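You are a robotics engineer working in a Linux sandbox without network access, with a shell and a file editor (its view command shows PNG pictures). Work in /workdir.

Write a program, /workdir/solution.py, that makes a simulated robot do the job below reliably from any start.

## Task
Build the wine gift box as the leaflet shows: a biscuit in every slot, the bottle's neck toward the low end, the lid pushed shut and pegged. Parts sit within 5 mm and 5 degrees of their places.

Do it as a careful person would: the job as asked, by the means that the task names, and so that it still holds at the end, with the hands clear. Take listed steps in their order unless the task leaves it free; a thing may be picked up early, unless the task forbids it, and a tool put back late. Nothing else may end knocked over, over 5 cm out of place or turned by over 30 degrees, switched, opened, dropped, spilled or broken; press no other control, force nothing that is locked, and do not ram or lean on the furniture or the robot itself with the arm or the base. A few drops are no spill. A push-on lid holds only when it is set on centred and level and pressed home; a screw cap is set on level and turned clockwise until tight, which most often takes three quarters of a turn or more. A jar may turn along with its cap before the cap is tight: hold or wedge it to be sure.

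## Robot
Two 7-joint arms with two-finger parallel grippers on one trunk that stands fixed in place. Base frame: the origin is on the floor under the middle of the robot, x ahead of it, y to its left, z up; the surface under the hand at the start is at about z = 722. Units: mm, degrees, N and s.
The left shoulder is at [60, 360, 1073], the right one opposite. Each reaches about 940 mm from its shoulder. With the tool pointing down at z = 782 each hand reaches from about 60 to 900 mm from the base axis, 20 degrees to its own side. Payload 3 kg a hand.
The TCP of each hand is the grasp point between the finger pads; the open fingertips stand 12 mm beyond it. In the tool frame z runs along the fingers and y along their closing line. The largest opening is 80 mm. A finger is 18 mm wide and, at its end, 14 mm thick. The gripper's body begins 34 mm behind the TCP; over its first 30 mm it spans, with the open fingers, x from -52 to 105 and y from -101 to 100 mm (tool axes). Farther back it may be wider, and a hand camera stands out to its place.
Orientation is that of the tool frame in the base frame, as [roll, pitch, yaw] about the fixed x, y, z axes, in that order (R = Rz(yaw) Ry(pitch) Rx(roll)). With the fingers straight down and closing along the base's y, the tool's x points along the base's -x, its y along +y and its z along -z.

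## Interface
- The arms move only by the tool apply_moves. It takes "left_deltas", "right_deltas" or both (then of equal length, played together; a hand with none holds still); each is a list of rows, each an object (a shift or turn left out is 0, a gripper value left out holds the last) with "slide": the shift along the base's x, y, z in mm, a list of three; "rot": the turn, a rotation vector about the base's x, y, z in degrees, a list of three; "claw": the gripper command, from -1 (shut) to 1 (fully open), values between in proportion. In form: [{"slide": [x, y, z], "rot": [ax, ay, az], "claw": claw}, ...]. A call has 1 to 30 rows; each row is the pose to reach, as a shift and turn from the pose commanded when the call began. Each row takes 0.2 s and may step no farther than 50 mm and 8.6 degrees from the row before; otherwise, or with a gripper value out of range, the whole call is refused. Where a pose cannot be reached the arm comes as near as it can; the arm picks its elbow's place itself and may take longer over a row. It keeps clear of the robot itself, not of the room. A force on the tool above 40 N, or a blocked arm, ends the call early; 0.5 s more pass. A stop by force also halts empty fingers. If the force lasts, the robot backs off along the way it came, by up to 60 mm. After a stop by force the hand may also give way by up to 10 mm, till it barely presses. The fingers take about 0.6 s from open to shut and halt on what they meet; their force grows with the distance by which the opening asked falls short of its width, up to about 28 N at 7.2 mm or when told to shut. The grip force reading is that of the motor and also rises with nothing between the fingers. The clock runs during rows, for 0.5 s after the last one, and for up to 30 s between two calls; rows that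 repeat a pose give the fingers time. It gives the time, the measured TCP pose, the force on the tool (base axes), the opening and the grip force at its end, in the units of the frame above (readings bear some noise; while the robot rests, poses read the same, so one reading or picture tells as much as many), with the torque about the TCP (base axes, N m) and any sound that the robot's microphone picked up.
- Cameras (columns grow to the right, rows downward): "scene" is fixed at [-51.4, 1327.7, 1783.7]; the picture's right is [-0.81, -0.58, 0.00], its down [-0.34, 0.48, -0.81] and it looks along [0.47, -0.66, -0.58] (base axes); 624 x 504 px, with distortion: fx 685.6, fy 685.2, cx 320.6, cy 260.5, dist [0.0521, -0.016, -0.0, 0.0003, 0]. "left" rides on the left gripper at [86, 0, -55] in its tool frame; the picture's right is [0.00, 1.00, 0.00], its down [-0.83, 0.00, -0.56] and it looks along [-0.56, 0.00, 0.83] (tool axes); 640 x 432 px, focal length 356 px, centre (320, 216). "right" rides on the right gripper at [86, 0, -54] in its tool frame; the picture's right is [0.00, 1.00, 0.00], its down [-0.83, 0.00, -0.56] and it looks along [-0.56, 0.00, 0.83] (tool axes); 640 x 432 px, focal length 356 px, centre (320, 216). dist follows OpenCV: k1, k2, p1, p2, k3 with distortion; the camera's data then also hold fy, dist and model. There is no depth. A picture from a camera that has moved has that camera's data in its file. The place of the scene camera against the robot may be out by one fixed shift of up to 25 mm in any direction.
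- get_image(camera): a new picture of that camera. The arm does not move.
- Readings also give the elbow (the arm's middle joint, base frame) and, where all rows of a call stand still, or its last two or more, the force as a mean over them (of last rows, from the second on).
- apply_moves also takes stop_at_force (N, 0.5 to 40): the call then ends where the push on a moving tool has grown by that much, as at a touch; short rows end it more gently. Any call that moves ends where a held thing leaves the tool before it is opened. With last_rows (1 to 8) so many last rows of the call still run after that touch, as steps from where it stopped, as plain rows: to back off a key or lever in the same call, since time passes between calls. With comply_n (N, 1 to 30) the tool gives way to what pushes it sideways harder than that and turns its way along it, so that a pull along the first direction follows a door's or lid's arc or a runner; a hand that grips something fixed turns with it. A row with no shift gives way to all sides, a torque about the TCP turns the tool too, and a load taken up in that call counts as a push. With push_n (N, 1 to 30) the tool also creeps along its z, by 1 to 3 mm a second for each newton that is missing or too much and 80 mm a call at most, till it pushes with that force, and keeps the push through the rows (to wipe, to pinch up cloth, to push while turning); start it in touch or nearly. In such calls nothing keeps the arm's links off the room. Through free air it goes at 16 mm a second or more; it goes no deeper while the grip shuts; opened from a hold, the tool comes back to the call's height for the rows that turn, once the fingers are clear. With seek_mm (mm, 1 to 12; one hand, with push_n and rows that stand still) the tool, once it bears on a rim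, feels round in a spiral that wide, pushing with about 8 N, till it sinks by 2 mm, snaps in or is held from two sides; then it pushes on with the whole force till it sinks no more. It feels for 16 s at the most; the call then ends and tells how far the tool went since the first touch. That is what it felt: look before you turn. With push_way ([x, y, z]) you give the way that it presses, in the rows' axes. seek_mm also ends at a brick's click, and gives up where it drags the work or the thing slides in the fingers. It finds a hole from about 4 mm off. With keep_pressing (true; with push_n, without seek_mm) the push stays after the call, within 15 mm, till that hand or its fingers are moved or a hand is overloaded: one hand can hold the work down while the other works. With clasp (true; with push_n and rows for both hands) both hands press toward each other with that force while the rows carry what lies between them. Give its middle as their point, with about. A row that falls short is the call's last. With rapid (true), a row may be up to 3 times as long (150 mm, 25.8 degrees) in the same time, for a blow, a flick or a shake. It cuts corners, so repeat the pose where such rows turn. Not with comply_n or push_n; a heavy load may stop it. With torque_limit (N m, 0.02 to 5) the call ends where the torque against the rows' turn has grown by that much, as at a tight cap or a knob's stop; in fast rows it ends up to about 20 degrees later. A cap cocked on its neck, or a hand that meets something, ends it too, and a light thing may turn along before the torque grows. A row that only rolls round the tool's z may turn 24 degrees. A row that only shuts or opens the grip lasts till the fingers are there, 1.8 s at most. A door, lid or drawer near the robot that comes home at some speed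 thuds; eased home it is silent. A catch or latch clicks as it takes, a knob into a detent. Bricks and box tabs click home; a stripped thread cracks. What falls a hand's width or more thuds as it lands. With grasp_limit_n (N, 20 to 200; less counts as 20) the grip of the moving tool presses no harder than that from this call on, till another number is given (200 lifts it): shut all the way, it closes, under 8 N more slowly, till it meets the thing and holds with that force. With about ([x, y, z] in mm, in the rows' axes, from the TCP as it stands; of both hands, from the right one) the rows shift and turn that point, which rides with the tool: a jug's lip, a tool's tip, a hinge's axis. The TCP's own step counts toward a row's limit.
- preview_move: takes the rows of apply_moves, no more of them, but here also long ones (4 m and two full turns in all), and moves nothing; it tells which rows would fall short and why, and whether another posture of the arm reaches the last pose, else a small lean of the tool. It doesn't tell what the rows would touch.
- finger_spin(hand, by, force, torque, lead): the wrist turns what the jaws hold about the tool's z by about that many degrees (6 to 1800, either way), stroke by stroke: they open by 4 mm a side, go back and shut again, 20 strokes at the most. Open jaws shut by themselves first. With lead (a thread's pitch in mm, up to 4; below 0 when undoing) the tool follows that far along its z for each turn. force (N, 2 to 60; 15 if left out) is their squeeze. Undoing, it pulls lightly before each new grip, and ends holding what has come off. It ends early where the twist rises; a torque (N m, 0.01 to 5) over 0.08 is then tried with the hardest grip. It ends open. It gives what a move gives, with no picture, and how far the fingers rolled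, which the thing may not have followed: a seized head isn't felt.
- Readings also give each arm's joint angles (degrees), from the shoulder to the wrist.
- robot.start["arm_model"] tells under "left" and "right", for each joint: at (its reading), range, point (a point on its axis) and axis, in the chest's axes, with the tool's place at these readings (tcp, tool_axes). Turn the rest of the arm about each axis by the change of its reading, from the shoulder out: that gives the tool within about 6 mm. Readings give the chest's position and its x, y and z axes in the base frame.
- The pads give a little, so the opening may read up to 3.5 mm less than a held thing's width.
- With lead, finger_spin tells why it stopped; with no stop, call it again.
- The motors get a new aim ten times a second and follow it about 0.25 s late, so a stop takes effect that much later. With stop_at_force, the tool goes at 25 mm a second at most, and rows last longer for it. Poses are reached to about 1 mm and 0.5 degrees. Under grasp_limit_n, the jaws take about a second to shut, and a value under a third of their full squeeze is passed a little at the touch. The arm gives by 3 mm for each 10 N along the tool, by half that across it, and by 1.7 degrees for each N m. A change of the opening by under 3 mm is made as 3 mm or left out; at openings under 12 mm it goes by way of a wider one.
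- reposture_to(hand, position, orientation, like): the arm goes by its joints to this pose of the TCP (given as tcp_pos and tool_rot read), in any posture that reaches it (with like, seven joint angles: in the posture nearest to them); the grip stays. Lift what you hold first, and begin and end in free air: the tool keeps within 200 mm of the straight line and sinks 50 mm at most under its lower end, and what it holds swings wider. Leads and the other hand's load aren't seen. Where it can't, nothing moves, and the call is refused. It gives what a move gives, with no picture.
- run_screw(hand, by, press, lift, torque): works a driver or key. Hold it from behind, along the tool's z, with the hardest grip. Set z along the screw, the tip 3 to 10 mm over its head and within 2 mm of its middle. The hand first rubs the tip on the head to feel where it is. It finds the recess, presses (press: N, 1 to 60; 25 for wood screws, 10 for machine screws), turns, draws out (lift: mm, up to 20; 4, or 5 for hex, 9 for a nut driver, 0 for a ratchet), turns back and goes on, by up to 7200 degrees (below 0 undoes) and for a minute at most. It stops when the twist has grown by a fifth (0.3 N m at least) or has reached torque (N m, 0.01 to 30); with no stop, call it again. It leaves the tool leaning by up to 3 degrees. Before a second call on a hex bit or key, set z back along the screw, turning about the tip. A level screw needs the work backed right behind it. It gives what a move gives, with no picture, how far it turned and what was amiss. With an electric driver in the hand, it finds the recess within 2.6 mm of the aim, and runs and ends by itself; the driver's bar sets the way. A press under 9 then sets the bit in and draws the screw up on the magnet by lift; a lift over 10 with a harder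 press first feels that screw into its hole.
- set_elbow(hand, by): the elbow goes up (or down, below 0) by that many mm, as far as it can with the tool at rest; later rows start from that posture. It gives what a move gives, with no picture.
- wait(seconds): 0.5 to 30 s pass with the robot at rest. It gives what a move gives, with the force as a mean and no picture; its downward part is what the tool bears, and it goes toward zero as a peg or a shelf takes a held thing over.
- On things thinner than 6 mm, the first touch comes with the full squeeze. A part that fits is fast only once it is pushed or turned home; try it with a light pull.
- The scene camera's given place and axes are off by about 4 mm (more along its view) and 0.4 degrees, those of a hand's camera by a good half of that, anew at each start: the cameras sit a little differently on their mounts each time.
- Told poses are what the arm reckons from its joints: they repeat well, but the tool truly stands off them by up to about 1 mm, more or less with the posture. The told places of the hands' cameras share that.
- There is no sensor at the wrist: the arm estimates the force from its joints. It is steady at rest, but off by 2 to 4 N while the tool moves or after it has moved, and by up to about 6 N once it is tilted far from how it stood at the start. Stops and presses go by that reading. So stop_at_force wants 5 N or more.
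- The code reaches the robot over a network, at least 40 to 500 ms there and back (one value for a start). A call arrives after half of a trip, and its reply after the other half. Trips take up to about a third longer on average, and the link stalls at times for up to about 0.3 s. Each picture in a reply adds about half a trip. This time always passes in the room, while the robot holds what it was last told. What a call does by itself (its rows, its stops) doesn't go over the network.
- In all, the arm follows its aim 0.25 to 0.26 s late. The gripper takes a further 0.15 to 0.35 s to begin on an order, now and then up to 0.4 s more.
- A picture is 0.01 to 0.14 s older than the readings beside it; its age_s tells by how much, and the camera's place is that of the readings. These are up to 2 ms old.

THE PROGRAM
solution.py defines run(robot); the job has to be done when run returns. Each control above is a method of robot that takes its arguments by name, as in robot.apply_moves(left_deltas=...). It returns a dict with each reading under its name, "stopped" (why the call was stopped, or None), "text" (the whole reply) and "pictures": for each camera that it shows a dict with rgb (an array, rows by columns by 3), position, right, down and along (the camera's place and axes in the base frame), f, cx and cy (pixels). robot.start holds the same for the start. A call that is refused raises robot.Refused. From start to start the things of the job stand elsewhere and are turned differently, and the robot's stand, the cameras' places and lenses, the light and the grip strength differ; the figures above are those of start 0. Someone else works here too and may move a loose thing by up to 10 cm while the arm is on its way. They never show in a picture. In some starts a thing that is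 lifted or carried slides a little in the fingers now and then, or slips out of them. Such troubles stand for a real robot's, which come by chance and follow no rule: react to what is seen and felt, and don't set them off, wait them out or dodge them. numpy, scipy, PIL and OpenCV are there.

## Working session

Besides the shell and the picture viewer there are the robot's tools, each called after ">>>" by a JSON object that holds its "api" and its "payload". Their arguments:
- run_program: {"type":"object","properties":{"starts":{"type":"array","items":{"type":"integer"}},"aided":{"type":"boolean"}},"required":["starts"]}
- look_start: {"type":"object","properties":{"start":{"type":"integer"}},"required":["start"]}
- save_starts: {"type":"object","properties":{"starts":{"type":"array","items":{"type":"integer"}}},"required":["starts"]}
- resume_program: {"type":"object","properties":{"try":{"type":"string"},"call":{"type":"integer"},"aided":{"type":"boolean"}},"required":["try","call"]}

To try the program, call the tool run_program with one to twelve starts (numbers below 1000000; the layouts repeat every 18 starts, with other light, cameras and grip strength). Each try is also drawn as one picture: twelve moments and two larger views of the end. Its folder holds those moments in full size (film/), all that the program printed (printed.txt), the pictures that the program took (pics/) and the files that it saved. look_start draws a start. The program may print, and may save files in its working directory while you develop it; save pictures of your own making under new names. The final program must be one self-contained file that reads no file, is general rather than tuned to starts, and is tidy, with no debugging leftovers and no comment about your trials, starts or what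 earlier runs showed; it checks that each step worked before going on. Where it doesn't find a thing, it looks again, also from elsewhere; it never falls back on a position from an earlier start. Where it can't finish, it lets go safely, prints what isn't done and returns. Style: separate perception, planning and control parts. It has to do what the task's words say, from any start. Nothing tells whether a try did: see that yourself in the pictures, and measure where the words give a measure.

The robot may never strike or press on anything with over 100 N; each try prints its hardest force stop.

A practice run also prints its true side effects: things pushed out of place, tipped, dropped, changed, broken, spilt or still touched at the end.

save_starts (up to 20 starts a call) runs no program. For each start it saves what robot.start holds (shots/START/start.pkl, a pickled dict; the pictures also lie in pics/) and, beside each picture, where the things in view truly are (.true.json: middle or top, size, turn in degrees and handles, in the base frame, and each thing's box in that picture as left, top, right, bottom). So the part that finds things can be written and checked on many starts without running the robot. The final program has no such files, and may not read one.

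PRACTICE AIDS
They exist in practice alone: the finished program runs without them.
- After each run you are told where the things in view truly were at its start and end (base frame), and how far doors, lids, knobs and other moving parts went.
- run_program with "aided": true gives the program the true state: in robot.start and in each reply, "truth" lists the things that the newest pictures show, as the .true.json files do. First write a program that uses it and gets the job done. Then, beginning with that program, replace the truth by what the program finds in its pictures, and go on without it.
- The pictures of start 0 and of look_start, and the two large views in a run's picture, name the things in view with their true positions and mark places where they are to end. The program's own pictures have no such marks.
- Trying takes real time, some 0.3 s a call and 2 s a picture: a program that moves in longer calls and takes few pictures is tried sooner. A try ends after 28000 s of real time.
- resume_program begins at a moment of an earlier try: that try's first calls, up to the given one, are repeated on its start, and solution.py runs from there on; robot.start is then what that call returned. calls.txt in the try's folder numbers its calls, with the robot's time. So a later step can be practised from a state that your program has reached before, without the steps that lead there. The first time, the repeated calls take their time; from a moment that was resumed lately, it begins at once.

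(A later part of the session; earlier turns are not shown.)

View /tmp/m.png

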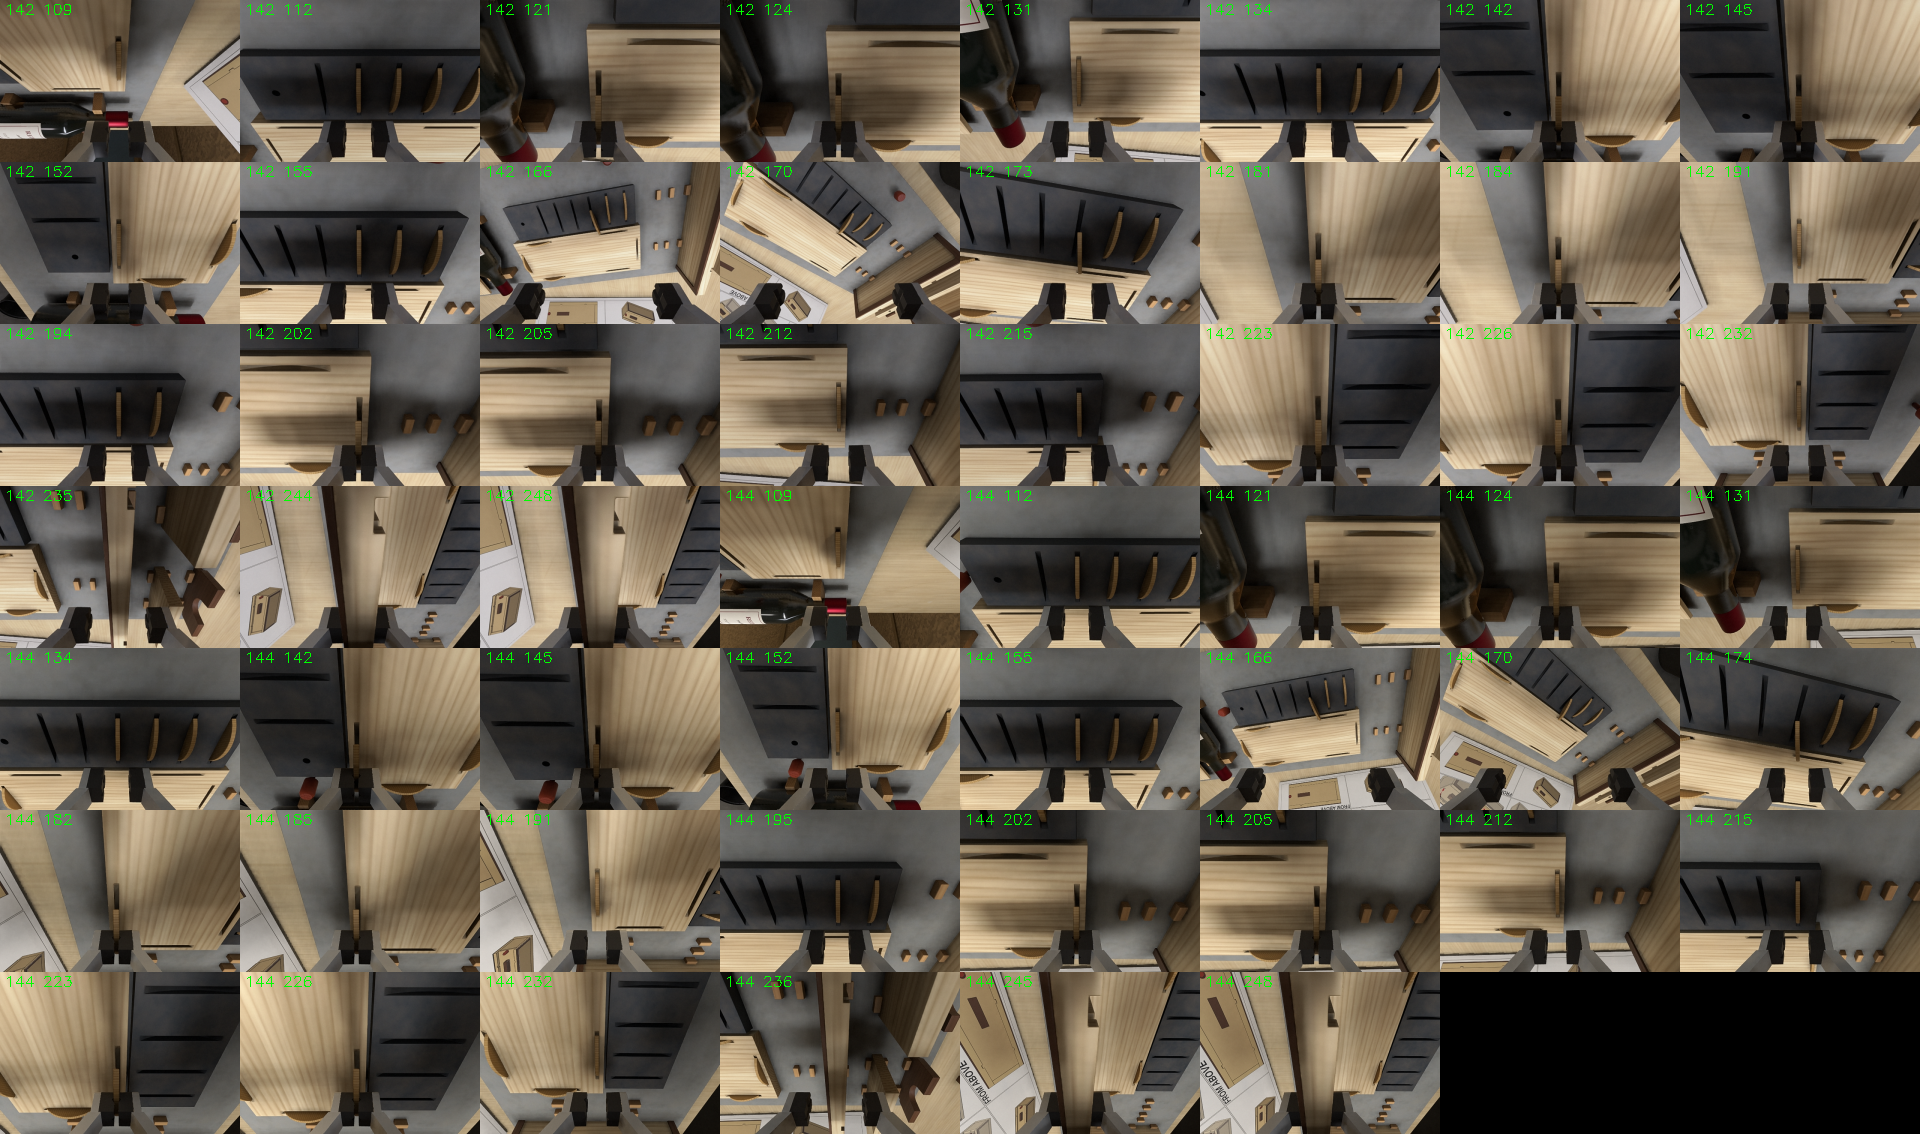

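```bash
cd /workdir && sed -n 1,470p solution.py
```

```text
"""Builds the wine gift box: bottom, biscuits, sides, ends, yokes, bottle, lid and peg."""
from contextlib import suppress
from copy import copy, deepcopy
from dataclasses import dataclass, replace
from functools import partial
from itertools import chain, compress, islice, product

import cv2
import numpy as np
from scipy.ndimage import (binary_opening, gaussian_filter, gaussian_filter1d, maximum_filter, maximum_filter1d,
                           uniform_filter1d)
from scipy.optimize import least_squares
from scipy.spatial.transform import Rotation

# ======================================================================================
# Geometry: poses are 4 x 4 matrices, in mm and degrees
# ======================================================================================

X, Y, Z = np.eye(3)
inv = np.linalg.inv
norm = np.linalg.norm


def pose(x=0.0, y=0.0, z=0.0, roll=0.0, pitch=0.0, yaw=0.0):
    frame = np.eye(4)
    frame[:3, :3] = Rotation.from_euler("xyz", [roll, pitch, yaw], degrees=True).as_matrix()
    frame[:3, 3] = x, y, z
    return frame


def nudge(step):
    """The pose for a shift and a rotation vector."""
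    frame = np.eye(4)
    frame[:3, :3] = Rotation.from_rotvec(np.array(step[3:], float), degrees=True).as_matrix()
    frame[:3, 3] = step[:3]
    return frame


def offset(origin, frame):
    """Shift and rotation vector that lead from one pose to another, in the first one's axes."""
    step = inv(origin) @ frame
    return np.r_[step[:3, 3], Rotation.from_matrix(step[:3, :3]).as_rotvec(degrees=True)]


def difference(start, goal):
    """Shift and rotation vector that lead from one pose to another, in the base's axes."""
    turn = Rotation.from_matrix(goal[:3, :3] @ start[:3, :3].T)
    return np.r_[goal[:3, 3] - start[:3, 3], turn.as_rotvec(degrees=True)]


def moved(frame, step):
    """A pose after a shift, and a turn if one is given, in the base's axes."""
    frame = frame.copy()
    frame[:3, 3] += step[:3]
    if len(step) > 3:
        frame[:3, :3] = nudge(step)[:3, :3] @ frame[:3, :3]
    return frame


def at_height(frame, z):
    return moved(frame, Z * (z - frame[2, 3]))


def place(frame, points):
    return np.asarray(points, float) @ frame[:3, :3].T + frame[:3, 3]


def unit(vectors):
    return vectors / (norm(vectors, axis=-1, keepdims=True) + 1e-12)


def heading(frame):
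    return float(np.degrees(np.arctan2(frame[1, 0], frame[0, 0])))


def levelled(frame):
    return pose(*frame[:3, 3], yaw=heading(frame))


def wrapped(angle):
    return (angle + 180.0) % 360.0 - 180.0


# ======================================================================================
# Perception: what the kit's parts look like
# ======================================================================================

BRIGHT, DARK, EITHER = 1, -1, 0


class Shape:
    """A part's visible edges, cut into short pieces, and the blocks that it fills.

    An edge row holds start, end, the normal of its face, the way into that face,
    and whether the face looks brighter or darker than what lies beside it.
    """

    def __init__(self, piece=9.0):
        self.piece = piece
        self.edges = np.zeros((0, 13))
        self.blocks = []
        self.rods = []

    def block(self, x, y, z):
        self.blocks.append((np.eye(4), *np.array([sorted(x), sorted(y), sorted(z)], float).T))

    def rod(self, start, end, radius, tone=EITHER):
        self.rods.append((np.array(start, float), np.array(end, float), radius, tone))

    def pieces(self, start, end, normal, inward, tone):
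        count = max(1, round(norm(np.subtract(end, start)) / self.piece))
        cuts = np.linspace(start, end, count + 1)
        return np.c_[cuts[:-1], cuts[1:], np.tile(np.r_[normal, inward, tone], (count, 1))]

    def line(self, start, end, normal, inward, tone):
        self.edges = np.r_[self.edges, self.pieces(start, end, normal, inward, tone)]

    def face(self, corners, normal, tone=EITHER):
        """The rim of a flat face."""
        corners = np.array(corners, float)
        following = np.roll(corners, -1, axis=0)
        sense = np.sign(np.cross(corners, following).sum(0) @ normal)
        for start, end in zip(corners, following):
            self.line(start, end, normal, sense * unit(np.cross(normal, end - start)), tone)

    def top(self, x, y, z, tone):
        self.face([(x[0], y[0], z), (x[1], y[0], z), (x[1], y[1], z), (x[0], y[1], z)], Z, tone)

    def disc(self, x, y, z, radius, tone):
        angles = np.radians(np.arange(0, 360, 30))
        self.face([(x + radius * np.cos(a), y + radius * np.sin(a), z) for a in angles], Z, tone)

    def hoop(self, x, radius, inward, tone):
        """The upper part of a ring round the x axis."""
        ring = np.array([(0, np.sin(a), np.cos(a)) for a in np.radians(np.arange(-60, 61, 15 if radius > 10 else 30))])
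        for start, end in zip(ring, ring[1:]):
            self.line(x * X + radius * start, x * X + radius * end, unit(start + end), inward, tone)

    def broad_faces(self, half_profile, half_thickness):
        """Both faces of an upright plate whose profile is mirrored in x."""
        profile = [*half_profile, *((-x, z) for x, z in reversed(half_profile) if x)]
        for way in (-1, 1):
            self.face([(x, way * half_thickness, z) for x, z in profile], way * Y)

    def narrow_faces(self, x, y, z):
        """The upright edges of a plate's two narrow faces."""
        for way in (-1, 1):
            for edge, inward in ((y[0], Y), (y[1], -Y)):
                self.line((way * x, edge, z[0]), (way * x, edge, z[1]), way * X, inward, EITHER)

    def lengthwise(self):
        """The shape with only those edges that stay where they are when it slides along x."""
        shape = copy(self)
        shape.edges = self.edges[norm(self.edges[:, 4:6] - self.edges[:, 1:3], axis=1) < 0.01]
        return shape

    def turned(self, frame):
        """The shape after quarter turns and a shift."""
        shape = Shape()
        shape.edges = Group([(self, frame)], np.eye(4)).edges_from(Z)
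        for _, low, high in self.blocks:
            shape.block(*place(frame, [low, high]).T)
        return shape

    def edges_from(self, eye):
        """All edges, with the outlines that the round parts have from this point."""
        edges = [self.edges]
        for start, end, radius, tone in self.rods:
            axis = unit(end - start)
            toward = eye - start - axis * ((eye - start) @ axis)
            cosine = min(radius / (norm(toward) + 1e-9), 1.0)
            for way in (-1, 1):
                out = cosine * unit(toward) + way * np.sqrt(1 - cosine ** 2) * np.cross(axis, unit(toward))
                edges.append(self.pieces(start + radius * out, end + radius * out, unit(toward), -out, tone))
        return np.concatenate(edges)

    def hull(self, spacing=8.0):
        """Points all over the blocks' surfaces."""
        points = []
        for _, low, high in self.blocks:
            axes = [np.linspace(a, b, int(np.ceil((b - a) / spacing)) + 1) for a, b in zip(low, high)]
            grid = np.stack(np.meshgrid(*axes), -1).reshape(-1, 3)
            points.append(grid[((grid == low) | (grid == high)).any(1)])
        return np.concatenate(points)

    @property
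    def foot(self):
        """How high its frame is over what it stands on."""
        return -min(low[2] for _, low, _ in self.blocks)


class Group:
    """Several posed shapes taken as one, in the frame of a given origin."""

    def __init__(self, bodies, origin):
        self.members = [(shape, inv(origin) @ frame) for shape, frame in bodies]
        self.blocks = [(frame @ own, low, high) for shape, frame in self.members for own, low, high in shape.blocks]

    def edges_from(self, eye):
        rows = []
        for shape, frame in self.members:
            edges, turn = shape.edges_from(place(inv(frame), eye)), frame[:3, :3].T
            rows.append(np.c_[place(frame, edges[:, :3]), place(frame, edges[:, 3:6]),
                              edges[:, 6:9] @ turn, edges[:, 9:12] @ turn, edges[:, 12]])
        return np.concatenate(rows)


def span(half, middle=0.0):
    return middle - half, middle + half


# The box's frame lies in the middle of the bottom's top face, with x toward the low end.
BOARD_THICKNESS, BOTTOM_THICKNESS, RACK_HEIGHT, HOLDER_HEIGHT = 12.0, 18.0, 16.0, 10.0
HALF_LENGTH, HALF_WIDTH, LID_HALF_LENGTH, BOARD_HALF_WIDTH = 143.0, 61.0, 135.0, 160.0
SIDE_Y, SIDE_SLOT_X, END_X, YOKE_X = 53.5, 85.0, 135.5, 72.0
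RIM_Z, EAR_Z, GROOVE_Z, BISCUIT_Z, SLOT_DEPTH = 90.0, 14.7, (74.8, 82.0), 10.5, 12.5
PIN_LENGTH, PEG_HEAD, PEG_LENGTH, PEG_HOLE = 15.0, 24.0, 33.0, (-50.0, -100.0)


def board_shape():
    shape = Shape(piece=16.0)
    shape.top(span(BOARD_HALF_WIDTH), span(400), 0, DARK)
    shape.block(span(BOARD_HALF_WIDTH), span(400), (-BOARD_THICKNESS, 0))
    shape.top(span(38, -50), span(130, 5), RACK_HEIGHT, DARK)
    shape.disc(*PEG_HOLE, RACK_HEIGHT, 3.5, DARK)
    shape.block(span(38, -50), span(130, 5), (0, RACK_HEIGHT))
    for x, y in chain(product((-60, 60), (182.7, 207.5, 237.5, 262.3)),
                      product((-104.5, -45.5, 45.5, 104.5), (295.5, 320.5, 355.5, 374.5))):
        shape.block(span(8, x), span(4, y), (0, HOLDER_HEIGHT))
    return shape


def bottom_shape():
    shape = Shape()
    shape.top(span(143), span(61), 0, BRIGHT)
    shape.block(span(143), span(61), (-BOTTOM_THICKNESS, 0))
    shape.narrow_faces(143, span(61), (-BOTTOM_THICKNESS, 0))
    for way in (-1, 1):
        shape.line((way * 143, -61, -BOTTOM_THICKNESS), (way * 143, 61, -BOTTOM_THICKNESS), way * X, Z, EITHER)
        shape.top(span(2.25, way * END_X), span(31.5), 0, DARK)
        for y in (-SIDE_Y, SIDE_Y):
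            shape.top(span(31.5, way * SIDE_SLOT_X), span(2.25, y), 0, DARK)
    return shape


def biscuit_rim(along):
    return np.sqrt(39.84 ** 2 - along ** 2) - 28.34


def biscuit_shape():
    shape = Shape()
    xs = np.linspace(-24, 24, 9)
    rim = np.c_[xs, np.zeros(9), biscuit_rim(xs)]
    for start, end in zip(rim, rim[1:]):
        normal = unit(np.cross(end - start, Y))
        for way in (-1, 1):
            shape.line(start + 2 * way * Y, end + 2 * way * Y, normal, -way * Y, EITHER)
            shape.line(2 * way * Y - start, 2 * way * Y - end, way * Y, normal, EITHER)
    for length, height in ((24, 3.4), (14, 8.9), (4, 11.3)):
        shape.block(span(length), span(2), span(height))
    return shape


def fallen_biscuit_shape():
    """It lies flat, with its length along y."""
    shape = Shape()
    rim = [(way * biscuit_rim(y), way * y, 2) for way in (-1, 1) for y in np.arange(-28, 28, 5.6)]
    shape.face(rim, Z)
    shape.block(span(8), span(18), span(2))
    return shape


def side_shape():
    """The trim is on the -y face."""
    shape = Shape()
    grooves = [(x + dx, y, RIM_Z) for x in (YOKE_X, -YOKE_X) for dx, y in ((5, 7.5), (5, 3.5), (-5, 3.5), (-5, 7.5))]
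    shape.face([(-143, -7.5, RIM_Z), (143, -7.5, RIM_Z), (143, 7.5, RIM_Z), *grooves, (-143, 7.5, RIM_Z)], Z, BRIGHT)
    for way in (-1, 1):
        shape.line((way * 143, 7.5, 0), (way * 143, 7.5, GROOVE_Z[0]), Y, -way * X, EITHER)
        shape.line((way * 143, -7.5, 0), (way * 143, -7.5, RIM_Z), way * X, Y, BRIGHT)
        shape.line((way * 143, 7.5, 0), (way * 143, 7.5, GROOVE_Z[0]), unit(way * X - Y), -Y, EITHER)
        shape.line((way * 143, -10, 0), (way * 143, -10, RIM_Z), unit(-way * X - Y / 4), -way * X, DARK)
        for y, facing in ((-10, way), (-7.5, -way)):
            shape.line((way * 131, y, 0), (way * 131, y, 78), unit(facing * X - Y / 4), way * X, DARK)
        for edge in (-1, 1):
            x = way * YOKE_X + 4.9 * edge
            shape.line((x, 7.5, 18), (x, 7.5, 72), Y, edge * X, EITHER)
    shape.line((-131, -10, 78), (131, -10, 78), -Y, Z, DARK)
    shape.line((-125, -7.5, 0), (125, -7.5, 0), -Y, Z, EITHER)
    shape.line((-143, 7.5, 0), (143, 7.5, 0), Y, Z, EITHER)
    shape.line((-143, 7.5, GROOVE_Z[1]), (143, 7.5, GROOVE_Z[1]), Y, Z, BRIGHT)
    shape.block(span(143), (-7.5, 3.5), (0, RIM_Z))
    shape.block(span(143), (-10, -7.5), (78, RIM_Z))
    for x in ((-143, -77), (-67, 67), (77, 143)):
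        shape.block(x, (3.5, 7.5), (0, RIM_Z))
    return shape


def end_shape(height, holed):
    shape = Shape(piece=7.0)
    shape.top(span(45.5), span(7.5), height, BRIGHT)
    shape.broad_faces([(45.5, 0), (45.5, height)], 7.5)
    shape.narrow_faces(45.5, span(7.5), (0, height))
    shape.block(span(45.5), span(7.5), (0, height))
    if holed:
        shape.disc(0, 0, height, 3.75, DARK)
    return shape


def yoke_shape(height, horn, radius, floor):
    shape = Shape(piece=6.0)
    cradle = [(radius * np.sin(a), floor + radius * (1 - np.cos(a))) for a in np.radians([75, 60, 45, 30, 15, 0])]
    shape.broad_faces([(0, 0), (45.2, 0), (45.2, EAR_Z), (49.2, EAR_Z), (49.2, height), (horn, height), *cradle], 4.5)
    shape.narrow_faces(49.2, span(4.4), (EAR_Z + 2, height))
    for way in (-1, 1):
        shape.top((way * horn, way * 49.2), span(4.4), height, EITHER)
        shape.block((way * horn, way * 49.2), span(4.4), (EAR_Z, height))
    shape.block(span(45.2), span(4.4), (0, floor))
    return shape


def bottle_shape():
    """The neck points along x."""
    shape = Shape(piece=12.0)
    shape.rod((-115, 0, 0), (22, 0, 0), 28.5)
    shape.rod((64, 0, 0), (118, 0, 0), 13.2)
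    shape.hoop(-82, 28.5, X, BRIGHT)
    shape.hoop(-11, 28.5, -X, BRIGHT)
    shape.hoop(82, 13.2, X, EITHER)
    for width, height in ((20, 20), (27, 8), (8, 27)):
        shape.block((-120, 30), span(width), span(height))
    shape.block((30, 120), span(9), span(9))
    return shape


def lid_shape():
    shape = Shape(piece=10.0)
    shape.line((135, -49.5, 6), (135, 49.5, 6), Z, -X, EITHER)
    shape.line((-135, -49.5, 6), (-135, 49.5, 6), Z, X, BRIGHT)
    for way in (-1, 1):
        shape.line((-135, way * 49.5, 6), (135, way * 49.5, 6), Z, -way * Y, BRIGHT)
    shape.disc(127.5, 0, 6, 4, DARK)
    shape.top(span(34, 45), span(8), 22, DARK)
    shape.block(span(135), span(49.5), (0, 6))
    shape.block(span(35, 45), span(9), (6, 22))
    return shape


def peg_shape():
    shape = Shape(piece=4.0)
    shape.rod((0, 0, PIN_LENGTH + 1), (0, 0, PEG_LENGTH - 3), 7.9)
    shape.rod((0, 0, 2), (0, 0, PIN_LENGTH - 1), 2.75)
    shape.disc(0, 0, PEG_LENGTH, 6.2, EITHER)
    shape.block(span(5.5), span(5.5), (PIN_LENGTH, PEG_LENGTH))
    shape.block(span(1.9), span(1.9), (0, PIN_LENGTH))
    return shape


def fallen_peg_shape():
    """It lies on its head, with the pin along x."""
    shape = Shape(piece=4.0)
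    shape.rod((-6, 0, 0), (8, 0, 0), 7.9)
    shape.rod((11, 0, 0), (23, 0, 0), 2.75)
    shape.hoop(-9, 6.2, X, EITHER)
    shape.hoop(9, 7.9, -X, EITHER)
    shape.block(span(7), span(4), span(7.9))
    return shape


def hand_shape(gap, margin=0.0):
    """Fingers, body, camera and wrist in the tool's frame."""
    shape = Shape()
    for way in (-1, 1):
        for z, thickness in (((-9, 12 + margin), 14.5), ((-17, -9), 21), ((-34, -17), 26.5)):
            shape.block(span(9 + margin), (way * (gap / 2 - margin / 2), way * (gap / 2 + thickness + margin)), z)
    shape.block(span(23), span(101), (-70, -32))
    shape.block(span(32), span(101), (-115, -70))
    shape.block((-53, -23), span(18), (-85, -32))
    shape.block((23, 106), span(19), (-100, -32))
    shape.block(span(60), span(60), (-270, -115))
    return shape


def pad_shape(y):
    """The line where a finger's dark pad meets its pale body, in the tool's frame."""
    shape = Shape(piece=3.0)
    shape.line((8, y, 10.5), (8, y, -1.5), X, -np.sign(y) * Y, DARK)
    return shape


BOARD, BOTTOM, BISCUIT, SIDE = board_shape(), bottom_shape(), biscuit_shape(), side_shape()
TALL_END, LOW_END = end_shape(RIM_Z, False), end_shape(74, True)
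BODY_YOKE, NECK_YOKE = yoke_shape(39.5, 31.7, 30, 11.6), yoke_shape(54.5, 17.8, 15.3, 27.5)
BOTTLE, LID, PEG = bottle_shape(), lid_shape(), peg_shape()
FALLEN_BISCUIT, FALLEN_PEG = fallen_biscuit_shape(), fallen_peg_shape()


# ======================================================================================
# Perception: fitting shapes to pictures
# ======================================================================================

PROFILE_STEP = 0.5


def camera_pose(picture):
    frame = np.eye(4)
    axes = np.array([picture["right"], picture["down"], picture["along"]], float).T
    frame[:3, :3] = Rotation.from_matrix(axes).as_matrix()
    frame[:3, 3] = picture["position"]
    return frame


class View:
    """A hand camera's picture, with the tool's pose, the camera's mount on it and the hands that block the sight."""

    def __init__(self, picture, tool, mount, hands):
        self.rgb = np.asarray(picture["rgb"], np.float32)
        self.focal = np.array([picture["f"], picture.get("fy", picture["f"])])
        self.centre = np.array([picture["cx"], picture["cy"]]) - 0.5
        self.lens = np.asarray(picture.get("dist", np.zeros(5)), float)
        self.tool, self.mount, self.hands = tool, mount, hands

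    @property
    def camera(self):
        return self.tool @ self.mount

    def project(self, points):
        local = place(inv(self.camera), points)
        flat = local[..., :2] / np.maximum(local[..., 2:], 1.0)
        square = np.minimum((flat ** 2).sum(-1, keepdims=True), 2.0)
        return flat * (1 + self.lens[0] * square + self.lens[1] * square ** 2) * self.focal + self.centre

    def ray(self, pixel):
        flat = (np.asarray(pixel, float) - self.centre) / self.focal
        square = flat @ flat
        flat = flat / (1 + self.lens[0] * square + self.lens[1] * square ** 2)
        return unit(self.camera[:3, :3] @ np.r_[flat, 1.0])

    def shows(self, points, border=3):
        pixels = self.project(points)
        ahead = place(inv(self.camera), points)[..., 2] > 15
        return ahead & ((pixels > border) & (pixels < np.array(self.rgb.shape[1::-1]) - border)).all(-1)

    def colours(self, pixels):
        grid = pixels.reshape(-1, pixels.shape[-2], 2).astype(np.float32)
        values = cv2.remap(self.rgb, grid, None, cv2.INTER_LINEAR, borderMode=cv2.BORDER_REPLICATE)
        return values.reshape(*pixels.shape[:-1], 3)

    def tinted(self):
        """The view with a picture of how brown things are, whatever light or shade they are in."""
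        view = copy(self)
        red, _, blue = np.moveaxis(cv2.GaussianBlur(self.rgb, (0, 0), 0.7) + 12, -1, 0)
        view.rgb = np.dstack([100 * red / blue] * 3)
        return view

    def hidden(self, points, bodies):
        """Which points lie behind a hand or one of these (shape, pose) bodies."""
        covered = np.zeros(len(points), bool)
        for shape, frame in [*bodies, *self.hands]:
            for own, low, high in shape.blocks:
                back = inv(frame @ own)
                eye = place(back, self.camera[:3, 3])
                sight = place(back, points) - eye + 1e-9
                near, far = (low + 0.3 - eye) / sight, (high - 0.3 - eye) / sight
                enters, leaves = np.minimum(near, far).max(1), np.maximum(near, far).min(1)
                covered |= (enters < leaves) & (enters < 1) & (enters > 0)
        return covered


class Probe:
```

```bash
cd /workdir && sed -n 470,960p solution.py
```

```text
class Probe:
    """How sharply a picture changes across each visible edge piece of a posed shape."""

    def __init__(self, view, shape, frame, others, spread):
        eye = place(inv(frame), view.camera[:3, 3])
        edges = shape.edges_from(eye)
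        ends = place(frame, edges[:, :6].reshape(-1, 3))
        seen = view.shows(ends) & ~view.hidden(ends, [*others, (shape, frame)])
        facing = (unit(eye - edges[:, :3]) * edges[:, 6:9]).sum(1) > 0.2
        long_enough = norm(np.diff(view.project(ends).reshape(-1, 2, 2), axis=1)[:, 0], axis=1) > 2
        edges = edges[seen.reshape(-1, 2).all(1) & facing & long_enough]
        self.view, self.count = view, len(edges)
        if not self.count:
            return
        self.points = (edges[:, :3] + edges[:, 3:6]) / 2
        self.pixels = view.project(place(frame, self.points))
        dots = view.project(place(frame, np.linspace(edges[:, :3], edges[:, 3:6], 11, axis=1)[:, 1:-1]))
        normals = unit(dots[:, -1] - dots[:, 0]) @ np.array([[0, 1], [-1, 0]])
        inward = view.project(place(frame, self.points + 0.2 * edges[:, 9:12])) - self.pixels
        self.normals = normals * np.sign((normals * inward).sum(1))[:, None]
        self.rates = np.stack([self.shift(frame @ nudge(0.01 * step)) / 0.01 for step in np.eye(6)], 1)
        self.reach = int(min(np.max(np.abs(self.rates) @ spread) + 5, 70))
        self.steps = np.arange(-self.reach, self.reach + 0.1, PROFILE_STEP)
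        across = self.steps[None, None, :, None] * self.normals[:, None, None]
        colours = view.colours(dots[:, :, None] + across).mean(1)
        slope = gaussian_filter1d(colours, 1.4, axis=1, order=1, mode="nearest") / PROFILE_STEP
        tone, grey = edges[:, 12:], slope.mean(2)
        change = np.hypot(grey, 1.5 * norm(slope - grey[..., None], axis=2))
        self.slope = np.where(tone == EITHER, change, np.maximum(tone * grey, 0))
        contrast = self.slope / (uniform_filter1d(colours.mean(2), 13, axis=1) + 25)
        self.strength = contrast ** 2 / (contrast ** 2 + 0.035 ** 2)

    def shift(self, frame):
        """How far each piece moves across itself in the picture when the shape takes this pose."""
        return ((self.view.project(place(frame, self.points)) - self.pixels) * self.normals).sum(1)

    def peaks(self):
        inner = self.slope[:, 1:-1]
        tops = (inner >= self.slope[:, :-2]) & (inner > self.slope[:, 2:])
        return np.pad(tops, ((0, 0), (1, 1))) * self.strength

    def scores(self, steps, cell):
        """The edge strength that the shape gathers after each of these small steps."""
        peaks = self.peaks()
        widths = np.round(norm(self.rates * cell, axis=1) / 2 / PROFILE_STEP).astype(int)
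        total = np.zeros(len(steps), np.float32)
        for row, rate, width in zip(peaks, self.rates, widths):
            row = gaussian_filter1d(maximum_filter1d(row, 2 * width + 3), 1.0)
            total += np.interp(steps @ rate, self.steps, row, left=0, right=0)
        return total

    def nearest(self, window):
        """For each piece the place of the best edge within the window, and that edge's strength."""
        worth = self.peaks() * np.exp(-0.5 * (self.steps / (0.7 * window)) ** 2) * (np.abs(self.steps) <= window)
        rows, best = np.arange(self.count), np.clip(worth.argmax(1), 1, len(self.steps) - 2)
        before, top, after = (self.slope[rows, best + k] for k in (-1, 0, 1))
        fraction = np.clip(0.5 * (before - after) / np.minimum(before - 2 * top + after, -1e-6), -1, 1)
        return self.steps[best] + fraction * PROFILE_STEP, self.strength[rows, best] * (worth.max(1) > 0)


@dataclass
class Fit:
    frame: np.ndarray
    visible: int = 0
    matched: float = 0.0
    marks: tuple = ()

    @property
    def support(self):
        """The share of the visible edge pieces that the picture bears out."""
        return self.matched / max(self.visible, 1)

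    def good(self, support=0.5, pieces=8):
        return bool(self.support >= support and self.matched >= pieces)


def merit(fit):
    return fit.matched * fit.support


def probes_of(views, shape, frame, others, spread):
    probes = [Probe(view, shape, frame, others, spread) for view in views]
    return [probe for probe in probes if probe.count]


def best_step(probes, spread, cells=40000):
    """Searches the poses within the spread, first coarsely and then finely, for the best edge score."""
    rates = np.percentile(np.abs(np.concatenate([probe.rates for probe in probes])), 90, axis=0)
    best, extent = np.zeros(6), np.array(spread, float)
    for _ in range(2):
        grain = 0.7
        while np.prod(2 * np.round(extent * rates / grain) + 1) > cells:
            grain *= 1.15
        halves = np.round(extent * rates / grain).astype(int)
        cell = np.where(halves > 0, extent / np.maximum(halves, 1), 0)
        axes = [middle + size * np.arange(-half, half + 1) for middle, size, half in zip(best, cell, halves)]
        steps = np.stack(np.meshgrid(*axes, indexing="ij"), -1).reshape(-1, 6)
        score = sum(probe.scores(steps, cell) for probe in probes)
        score = score - 0.02 * score.max() * ((steps / (spread + 1e-6)) ** 2).sum(1)
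        best = steps[score.argmax()]
        if grain < 1:
            break
        extent = np.minimum(extent, 2 * grain / (rates + 1e-6))
    return best


def fit_shape(views, shape, guess, spread, others=(), pivot=np.eye(4)):
    """Finds a shape's pose near a guess; spread bounds the shift and turn about the pivot, in its axes."""
    spread = np.array(spread, float)
    shape = Group([(shape, np.eye(4))], pivot)
    guess = guess @ pivot
    probes = probes_of(views, shape, guess, others, spread)
    if not probes:
        return Fit(guess @ inv(pivot))
    frame = guess @ nudge(best_step(probes, spread))
    prior = np.diag(1 / (0.5 * spread + 1e-4) ** 2)
    for window in (3.0, 2.0, 1.5, 1.5):
        probes = probes_of(views, shape, frame, others, np.zeros(6))
        if not probes:
            return Fit(guess @ inv(pivot))
        found = [probe.nearest(window) for probe in probes]
        misses, strengths = (np.concatenate(part) for part in zip(*found))
        rates = np.concatenate([probe.rates for probe in probes])
        step = np.zeros(6)
        for _ in range(6):
            left = misses - rates @ step
            weights = strengths / (1 + (left / (0.3 * window)) ** 2) ** 2 / 0.6 ** 2
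            information = rates.T @ (weights[:, None] * rates) + prior
            step = np.linalg.solve(information, rates.T @ (weights * misses) - prior @ offset(guess, frame))
        frame = frame @ nudge(step)
    marks = [(probe.view, place(pivot, probe.points), probe.pixels + miss[:, None] * probe.normals,
              probe.normals, strength) for probe, (miss, strength) in zip(probes, found)]
    matched = (np.minimum(2 * strengths, 1) * (np.abs(left) < 1.0)).sum()
    return Fit(frame @ inv(pivot), len(misses), matched, marks)


def calibrate(mount, fits):
    """The camera's mount, and the pose of a level thing, that best explain its edges as seen from many sides."""
    frame = levelled(fits[0].frame)

    def unpack(values):
        return mount @ nudge(values[:6]), frame @ pose(*values[6:9], yaw=values[9])

    def misses(values):
        trial, thing = unpack(values)
        errors = [values[:3] / 10, values[3:6] / 2]
        for view, points, pixels, normals, strengths in (mark for fit in fits for mark in fit.marks):
            view.mount = trial
            errors.append(((view.project(place(thing, points)) - pixels) * normals).sum(1) * strengths)
        return np.concatenate(errors)

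    return unpack(least_squares(misses, np.zeros(10), loss="soft_l1", f_scale=0.5).x)


def centred_on_fingers(view, gap):
    """The camera's mount, shifted sideways so that the fingers are where the picture shows them."""
    view = copy(view)
    view.hands = []
    fits = [fit_shape([view], pad_shape(way * (gap / 2 + 9.8)), view.tool, (0, 4, 0, 0, 0, 0)) for way in (-1, 1)]
    shift = np.mean([offset(view.tool, fit.frame)[1] for fit in fits])
    return pose(y=-shift) @ view.mount if all(fit.good(0.7, 3) for fit in fits) else view.mount


# ======================================================================================
# Perception: searching far and wide
# ======================================================================================

DIRECTIONS = 16


def edge_maps(view, xs, ys, z):
    """For each direction, how clearly a picture brightens that way on a level plane."""
    fine = [np.linspace(axis[0], axis[-1], 2 * len(axis) - 1) for axis in (xs, ys)]
    points = np.stack([*np.meshgrid(*fine, indexing="ij"), np.full((len(fine[0]), len(fine[1])), z)], -1)
    shade = gaussian_filter(np.log(view.colours(view.project(points)).mean(-1) + 25), 0.8)
    along_x, along_y = np.gradient(shade)
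    square = along_x ** 2 + along_y ** 2
    strength = view.shows(points, 8) * square / (square + 0.04 ** 2)
    angle = np.degrees(np.arctan2(along_y, along_x))
    layers = (strength * (np.abs(wrapped(angle - 360 * k / DIRECTIONS)) < 20) for k in range(DIRECTIONS))
    return np.array([cv2.dilate(layer.astype(np.float32), np.ones((3, 3)))[::2, ::2] for layer in layers])


def edge_ways(edges, sight):
    """The direction that leads across each edge into its face, as seen along the sight on a level plane."""
    along, inward = (vectors[:, :2] - np.outer(vectors[:, 2], sight[:2] / sight[2])
                     for vectors in (edges[:, 3:6] - edges[:, :3], edges[:, 9:12]))
    across = along @ np.array([[0, 1], [-1, 0]])
    across *= np.where((across * inward).sum(1) < 0, -1, 1)[:, None]
    return np.round(np.arctan2(across[:, 1], across[:, 0]) * DIRECTIONS / (2 * np.pi)).astype(int)


def candidates(views, shape, middle, radius, cell, count, tops_only=False):
    """The level poses round a point and as high as it, at any heading, where the shape's flatter edges fit best."""
    edges = shape.edges_from(1000 * Z)
    edges = edges[edges[:, 8] > 0.75 if tops_only else np.abs(unit(edges[:, 3:6] - edges[:, :3])[:, 2]) < 0.65]
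    edges = edges[::len(edges) // 110 + 1]
    levels = 2 * np.round((edges[:, 2] + edges[:, 5]) / 4)
    extent = norm(edges[:, :2] + edges[:, 3:5], axis=1).max() / 2
    inner, border = int(radius / cell), int(extent / cell) + 2
    xs, ys = (centre + cell * np.arange(-inner - border, inner + border + 1) for centre in middle[:2])
    maps = [{level: edge_maps(view, xs, ys, middle[2] + level) for level in set(levels)} for view in views]
    size, found = 2 * inner + 1, []
    for yaw in np.arange(0, 360, min(6.0, np.degrees(1.3 * cell / extent))):
        turned = place(pose(yaw=yaw), edges[:, :12].reshape(-1, 3)).reshape(-1, 12)
        cells = border + np.round((turned[:, :2] + turned[:, 3:5]) / 2 / cell).astype(int)
        score = np.zeros((size, size), np.float32)
        for view, layers in zip(views, maps):
            sight = unit(middle - view.camera[:3, 3])
            pieces = zip(cells, edge_ways(turned, sight), levels, edges[:, 12])
            for (i, j), way, level, tone in compress(pieces, turned[:, 6:9] @ sight < -0.2):
                bright, dark = (layers[level][(way + turn) % DIRECTIONS, i:i + size, j:j + size]
                                for turn in (0, DIRECTIONS // 2))
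                score += bright if tone == BRIGHT else dark if tone == DARK else np.maximum(bright, dark)
        tops = np.argwhere((score == maximum_filter(score, 9)) & (score > 0.6 * score.max()))
        found += sorted((score[i, j], xs[border + i], ys[border + j], yaw) for i, j in tops)[-20:]
    chosen = []
    for _, x, y, yaw in sorted(found, reverse=True):
        if len(chosen) < count and all(np.hypot(x - u, y - v) > 3 * cell or abs(wrapped(yaw - w)) > 15
                                       for u, v, w in chosen):
            chosen.append((x, y, yaw))
    return [pose(x, y, middle[2], yaw=yaw) for x, y, yaw in chosen]


def best_fit(views, shape, guesses, spread, others=(), pivot=np.eye(4)):
    fits = [fit_shape(views, shape, guess, spread, others, pivot) for guess in guesses]
    return max(fits, key=merit, default=Fit(np.eye(4)))


def track(views, shape, guess, spread, wider, wide_spread, others=(), pivot=np.eye(4)):
    """Fits a shape close to the guess, unless a search round the wider guesses explains the pictures clearly better."""
    close = fit_shape(views, shape, guess, spread, others, pivot)
    if close.good(0.8):
        return close
    wide = best_fit(views, shape, wider, wide_spread, others, pivot)
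    return wide if merit(wide) > 1.25 * merit(close) + 2 and wide.support > close.support + 0.1 else close


def looks_walnut(views, shape, frame, others):
    """Whether the pictures are mostly reddish brown where they would show this posed shape."""
    points = place(frame, np.concatenate([np.linspace(low, high, 7)[2:-2] for _, low, high in shape.blocks]))
    seen = [view.colours(view.project(points))[view.shows(points) & ~view.hidden(points, others)] for view in views]
    red, green, blue = np.concatenate(seen).T
    return np.sum((red > 1.2 * green) & (red - green > 0.5 * (red - blue))) > max(len(red) / 2, 5)


def patches(view, mask, z, areas, longest):
    """The pose at this height, along its length, of each patch of a mask that has a fitting size, and its pixels."""
    count, labels = cv2.connectedComponents(mask.astype(np.uint8))
    eye = view.camera[:3, 3]
    for patch in (labels == label for label in range(1, count)):
        pixels = np.argwhere(patch)[:, ::-1]
        middle = pixels.mean(0)
        rays = np.array([view.ray(middle + step) for step in (0, np.linalg.svd(pixels - middle, False)[2][0])])
        spot, ahead = eye + rays * (z - eye[2]) / np.minimum(rays[:, 2:], -1e-3)
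        scale = norm(spot - eye) * (rays[0] @ view.camera[:3, 2]) ** 1.5 / view.focal[0]
        if areas[0] < len(pixels) * scale ** 2 < areas[1] and np.ptp(pixels, axis=0).max() * scale < longest:
            if norm(spot - eye) < 600:
                yield pose(*spot, yaw=np.degrees(np.arctan2(*(ahead - spot)[1::-1]))), patch


def brown_spots(view, heights, known):
    """The poses at these heights of the picture's brown spots of about a biscuit's size, but for the known biscuits."""
    tint = view.tinted().rgb[..., 0].copy()
    for frame in known:
        if view.shows(frame[:3, 3], -40):
            outline = cv2.convexHull(view.project(place(frame, BISCUIT.edges[:, :3])).astype(np.int32))
            cv2.fillConvexPoly(tint, outline, 0)
            cv2.polylines(tint, [outline], True, 0, 3)
    masks = (binary_opening(tint > level, np.ones((3, 3))) for level in (145, 162, 180))
    return [spot for mask in masks for z in heights for spot, _ in patches(view, mask, z, (150, 1300), 75)]


def red_spots(view, z):
    """The points at this height behind the picture's orange-red spots of about the peg's size."""
    red, green, blue = np.moveaxis(cv2.GaussianBlur(view.rgb, (0, 0), 1.0) + 4, -1, 0)
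    mask = (red > 1.45 * green) & (red > green + 25) & (red - green > 0.74 * (red - blue))
    return [spot[:3, 3] for spot, patch in patches(view, mask, z, (80, 800), 60)
            if np.median((red / green)[patch]) < 3.3]


def biscuit_fits(views, middle, surfaces, known, others):
    """The best fits of a standing and of a lying biscuit to the brown spots round a point."""
    def spots(shape, yaw):
        heights = np.add(surfaces, shape.foot)
        return [spot @ pose(yaw=yaw) for view in views for spot in brown_spots(view, heights, known)
                if norm(spot[:2, 3] - middle[:2]) < 130]

    both = [*views, *(view.tinted() for view in views)]
    return (best_fit(both, BISCUIT, spots(BISCUIT, 0), (8, 6, 7, 3, 2, 12), others),
            best_fit(both, FALLEN_BISCUIT, spots(FALLEN_BISCUIT, 90), (5, 5, 3, 3, 3, 12), others))


def peg_fits(views, middle, surfaces, others):
    """The best fits of a standing and of a lying peg to the red spots round a point."""
    def heads(height):
        return [spot for z in surfaces for view in views for spot in red_spots(view, z + height)
                if norm(spot[:2] - middle[:2]) < 60]

    standing = [pose(*(spot - PEG_HEAD * Z)) for spot in heads(PEG_HEAD)]
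    lying = [pose(*spot, yaw=yaw) for spot in heads(FALLEN_PEG.foot) for yaw in range(0, 360, 30)]
    return (best_fit(views, PEG, standing, (5, 5, 4, 0, 0, 0), others),
            best_fit(views, FALLEN_PEG, lying, (5, 5, 2, 0, 0, 18), others))


# ======================================================================================
# Planning: the kit, where each part belongs, and how a hand gets there
# ======================================================================================

TABLE_Z = 722.0
DOWN = pose(roll=180, yaw=180)
WRIST_YAWS = (-190.0, 100.0)
LEANS = (0, -12, 12, -25, 25, -33, 33, 42)
SHOULDERS = {"left": np.array([60.0, 360.0, 1073.0]), "right": np.array([60.0, -360.0, 1073.0])}
ARM_LENGTH, WRIST_BEHIND, WRIST_ASIDE = 713.0, 207.0, 88.0
SHELF_ROWS = (480, 550, 620, 690)       # on the table, along the board's y
LOWEST_IN_BOX = 59.5            # the tool's height when the hand's body is just over the rim
LID_X, LID_STARTED = 7.7, 118.0     # its place when shut, and how deep the right hand feeds it


def tool_pose(x=0.0, y=0.0, z=0.0, yaw=0.0, lean=0.0):
    """Fingers down; at yaw 0 the camera is on the robot's side, and a positive lean raises it."""
    return pose(x, y, z, pitch=lean, yaw=yaw) @ DOWN


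def tool_yaw(tool):
    """The yaw that the tool would have if it swung straight down, counted round the middle of the wrist's range."""
    twist = 2 * np.arctan2(*Rotation.from_matrix((tool @ DOWN)[:3, :3]).as_quat()[2:])
    return wrapped(np.degrees(twist) - np.mean(WRIST_YAWS)) + np.mean(WRIST_YAWS)


def within_reach(arm, tool):
    """Whether the wrist is near enough to the shoulder, and within its range of turning."""
    shoulder = place(inv(tool), SHOULDERS[arm])
    stretch = np.hypot(shoulder[2] + WRIST_BEHIND, norm(shoulder[:2]) - WRIST_ASIDE)
    return stretch < ARM_LENGTH and WRIST_YAWS[0] < tool_yaw(tool) < WRIST_YAWS[1]


def leaned(grip, lean, back=5.0):
    """A grip turned about a point of the pads this far behind the fingertips, which come no lower than before."""
    rise = back * np.cos(np.radians(lean)) + 9 * abs(np.sin(np.radians(lean))) - back
    return moved(grip @ pose(z=12 - back, pitch=lean) @ pose(z=back - 12), rise * Z)


def viewpoint(mount, target, bearing, elevation, distance):
    """The tool's pose from which its camera looks along the bearing and down at a point."""
    tool = tool_pose(yaw=bearing, lean=elevation - 61)
    sight = pose(pitch=elevation, yaw=bearing)[:3, 0]
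    return moved(tool, target - distance * sight - (tool @ mount)[:3, 3])


def headroom(points, bodies, margin):
    """How high the points are over the table and over all that stands under them, or within the margin of that."""
    room = points[:, 2].min() - TABLE_Z
    for shape, frame in bodies:
        local = place(inv(frame), points)
        for _, low, high in shape.blocks:
            over = ((local[:, :2] > low[:2] - margin) & (local[:, :2] < high[:2] + margin)).all(1)
            if over.any():
                room = min(room, local[over, 2].min() - high[2])
    return room


def is_free(arm, tool, hull, bodies, margin):
    """Whether the arm reaches a pose in which the hull, given in the tool's frame, touches nothing."""
    return within_reach(arm, tool) and headroom(place(tool, hull), bodies, margin) > 0.8


def crossing(start, goal):
    """Poses from one to the other that keep the wrist within its range."""
    if abs(tool_yaw(goal) - tool_yaw(start)) < 150:
        return [start, goal]
    return [start, tool_pose(*(start[:3, 3] + goal[:3, 3]) / 2, (tool_yaw(start) + tool_yaw(goal)) / 2), goal]


def route(hull, start, goal, bodies, clearance):
    """Poses that lead up, across and down, so that the hull, given in the tool's frame, passes over all bodies."""
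    across = crossing(at_height(start, 0), at_height(goal, 0))
    height = 0.0
    for first, last in zip(across, across[1:]):
        step = difference(first, last)
        for share in np.linspace(0, 1, 2 + int(norm(step[:3]) / 16 + norm(step[3:]) / 5)):
            height = max(height, clearance - headroom(place(moved(first, share * step), hull), bodies, 10.0))
    path = [start, *crossing(*(at_height(end, max(height, end[2, 3])) for end in (start, goal))), goal]
    return [frame for last, frame in zip(path, path[1:]) if norm(difference(last, frame)) > 0.01] or [goal]


@dataclass(eq=False)
class Place:
    """Where a part is put. It meets a rim or slot at each gate, a height over its final one."""
    base: object                # the part that it is put on
    frame: np.ndarray
    gates: tuple = ()
    release: float = 0.0        # the height at which the hand can go no deeper and lets go
    watched: bool = True        # by the other hand's camera, too
    snug: float = 0.0           # the shift across the part that takes up its play
    swing: float = 0.0          # how far the part is turned for each mm that it dodges along itself
    tolerance: float = 4.0


@dataclass
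class Stance:
    """One way for a part to rest, and how it then looks and is taken."""
    shape: Shape
    grips: list = ()            # the tool's poses, in the part's frame
    width: float = 0.0          # between the fingers
    turns: tuple = (0,)         # the turns about z that leave it the same
    upright: np.ndarray = None  # of a fallen part, the frame that it has when it stands
    leeway: tuple = (-5 * Z, -10 * Z)       # shifts of the tool, in its own axes, that still give a grip


@dataclass(eq=False)
class Part:
    name: str
    home: np.ndarray            # its holder, in the board's frame
    stances: list               # standing, and fallen over if it can be stood up again
    seat: Place = None
    clearance: float = 28.0     # kept under it while it is carried
    pace: float = 65.0          # slow enough for it to stay upright if it should slip out
    easing: float = 10.0        # how far the fingers open to let it go
    frame: np.ndarray = None    # where it is thought to be
    fallen: bool = False
    seated: bool = False

    stance = property(lambda self: self.stances[self.fallen])
    shape = property(lambda self: self.stance.shape)
    width = property(lambda self: self.stance.width)
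    opening = property(lambda self: min(self.width + (14 if self.width < 12 or self.fallen else 22), 80))
    letting_go = property(lambda self: self.width + self.easing)

    def alike(self, frame, other):
        """The pose that the part could as well be said to have, and that is turned least from the other."""
        frames = (frame @ pose(yaw=turn) for turn in self.stance.turns)
        return min(frames, key=lambda one: norm(offset(other, one)[3:]))


def flat_stance(shape):
    """A yoke that lies on a broad face is taken across its height, near either end."""
    _, half_thickness, height = shape.hull().max(0)
    upright, grips = pose(y=-height / 2, roll=-90), [tool_pose(x, 0, 13.5 - half_thickness) for x in (-37, 37)]
    return Stance(shape.turned(upright), grips, height, upright=upright, leeway=(4 * X, -4 * X, -3 * Z))


class Kit:
    """The parts, in the leaflet's order, and what is known of them."""

    def __init__(self):
        both = (0, 180)
        self.board = Part("board", pose(), [Stance(BOARD)])
        self.bottom = box = Part("bottom", pose(75, 0, BOTTOM_THICKNESS, yaw=-90), [Stance(BOTTOM, turns=both)])
        slots = [(SIDE_SLOT_X, SIDE_Y, 180), (END_X, 0, 90), (SIDE_SLOT_X, -SIDE_Y, 0),
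                 (-SIDE_SLOT_X, SIDE_Y, 180), (-END_X, 0, 90), (-SIDE_SLOT_X, -SIDE_Y, 180)]
        stances = [Stance(BISCUIT, [tool_pose(z=15)], 4, both),
                   Stance(FALLEN_BISCUIT, [tool_pose(z=11.3)], 56, both, pose(0, 0, 0, -90, 0, 90), (5 * X, -2.5 * X))]
        self.biscuits = [
            Part(f"biscuit {k + 1}", pose(-50, 34 * k - 55, 15.2), stances,
                 Place(box, pose(x, y, -1, yaw=yaw), (SLOT_DEPTH,), watched=False), clearance=9, pace=45)
            for k, (x, y, yaw) in enumerate(slots)]
        self.sides = [
            Part(name, pose(0, home), [Stance(SIDE, [tool_pose(0, -1.25, 80)], 17.5)],
                 Place(box, seat, (BISCUIT_Z,), snug=-1.1, swing=0.4, tolerance=7), clearance=38)
            for name, home, seat in (("far side", 250.3, pose(0, SIDE_Y, yaw=180)),
                                     ("near side", 195.3, pose(0, -SIDE_Y)))]
        self.ends = [
            Part(name, pose(75 * way, 308), [Stance(shape, [tool_pose(z=height)], 15, both)],
                 Place(box, pose(END_X * way, yaw=90), (RIM_Z, BISCUIT_Z)))
            for name, shape, way, height in (("tall end", TALL_END, -1, 84), ("low end", LOW_END, 1, 68))]
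        self.yokes = [
            Part(name, pose(75 * way, 365), [Stance(shape, [tool_pose(x, 0, height)], 9, both)],
                 Place(box, pose(YOKE_X * way, yaw=90), (RIM_Z, RIM_Z - EAR_Z), LOWEST_IN_BOX - height))
            for name, shape, way, x, height in (("body yoke", BODY_YOKE, -1, -33, 41),
                                                ("neck yoke", NECK_YOKE, 1, -28, 57))]
        for yoke in self.yokes:
            yoke.stances.append(flat_stance(yoke.shape))
        stances = [Stance(BOTTLE, [tool_pose(-42, 0, 8)], 57, leeway=np.outer((-10, 10, -20, 20), X))]
        self.bottle = Part("bottle", pose(0, -215, 35), stances, Place(box, pose(1.5, 0, 40.4), (78,), 34), easing=2.5)
        self.lid = Part("lid", pose(0, -335, 14), [Stance(LID, [tool_pose(66, 0, 21)], 18)],
                        Place(box, pose(LID_X, 0, GROOVE_Z[0])))
        stances = [Stance(PEG, [tool_pose(z=31)], 15.8, (0, -30, 30, -60, 60, -90, 90, -120, -150, 180)),
                   Stance(FALLEN_PEG, [tool_pose(z=5.6)], 15.8, upright=pose(PEG_HEAD, pitch=-90))]
        self.peg = Part("peg", pose(*PEG_HOLE, RACK_HEIGHT - PIN_LENGTH), stances,
                        Place(box, pose(END_X, 0, GROOVE_Z[0] + 6 - PIN_LENGTH, yaw=90), (PIN_LENGTH,)), clearance=14)
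        self.peg_holder = Place(self.board, self.peg.home, (PIN_LENGTH,), watched=False)
        self.lid_started = Place(box, pose(HALF_LENGTH + LID_HALF_LENGTH - LID_STARTED, 0, GROOVE_Z[0]), tolerance=25)
        self.plates = [*self.sides, *self.ends, *self.yokes]
        self.order = [*self.biscuits, *self.plates, self.bottle, self.lid, self.peg]
        self.parts = [self.board, self.bottom, *self.order]

    def as_delivered(self):
        """The board with all parts in their holders, as one shape."""
        return Group([(part.shape, part.home) for part in self.parts if part is not self.peg], np.eye(4))
```

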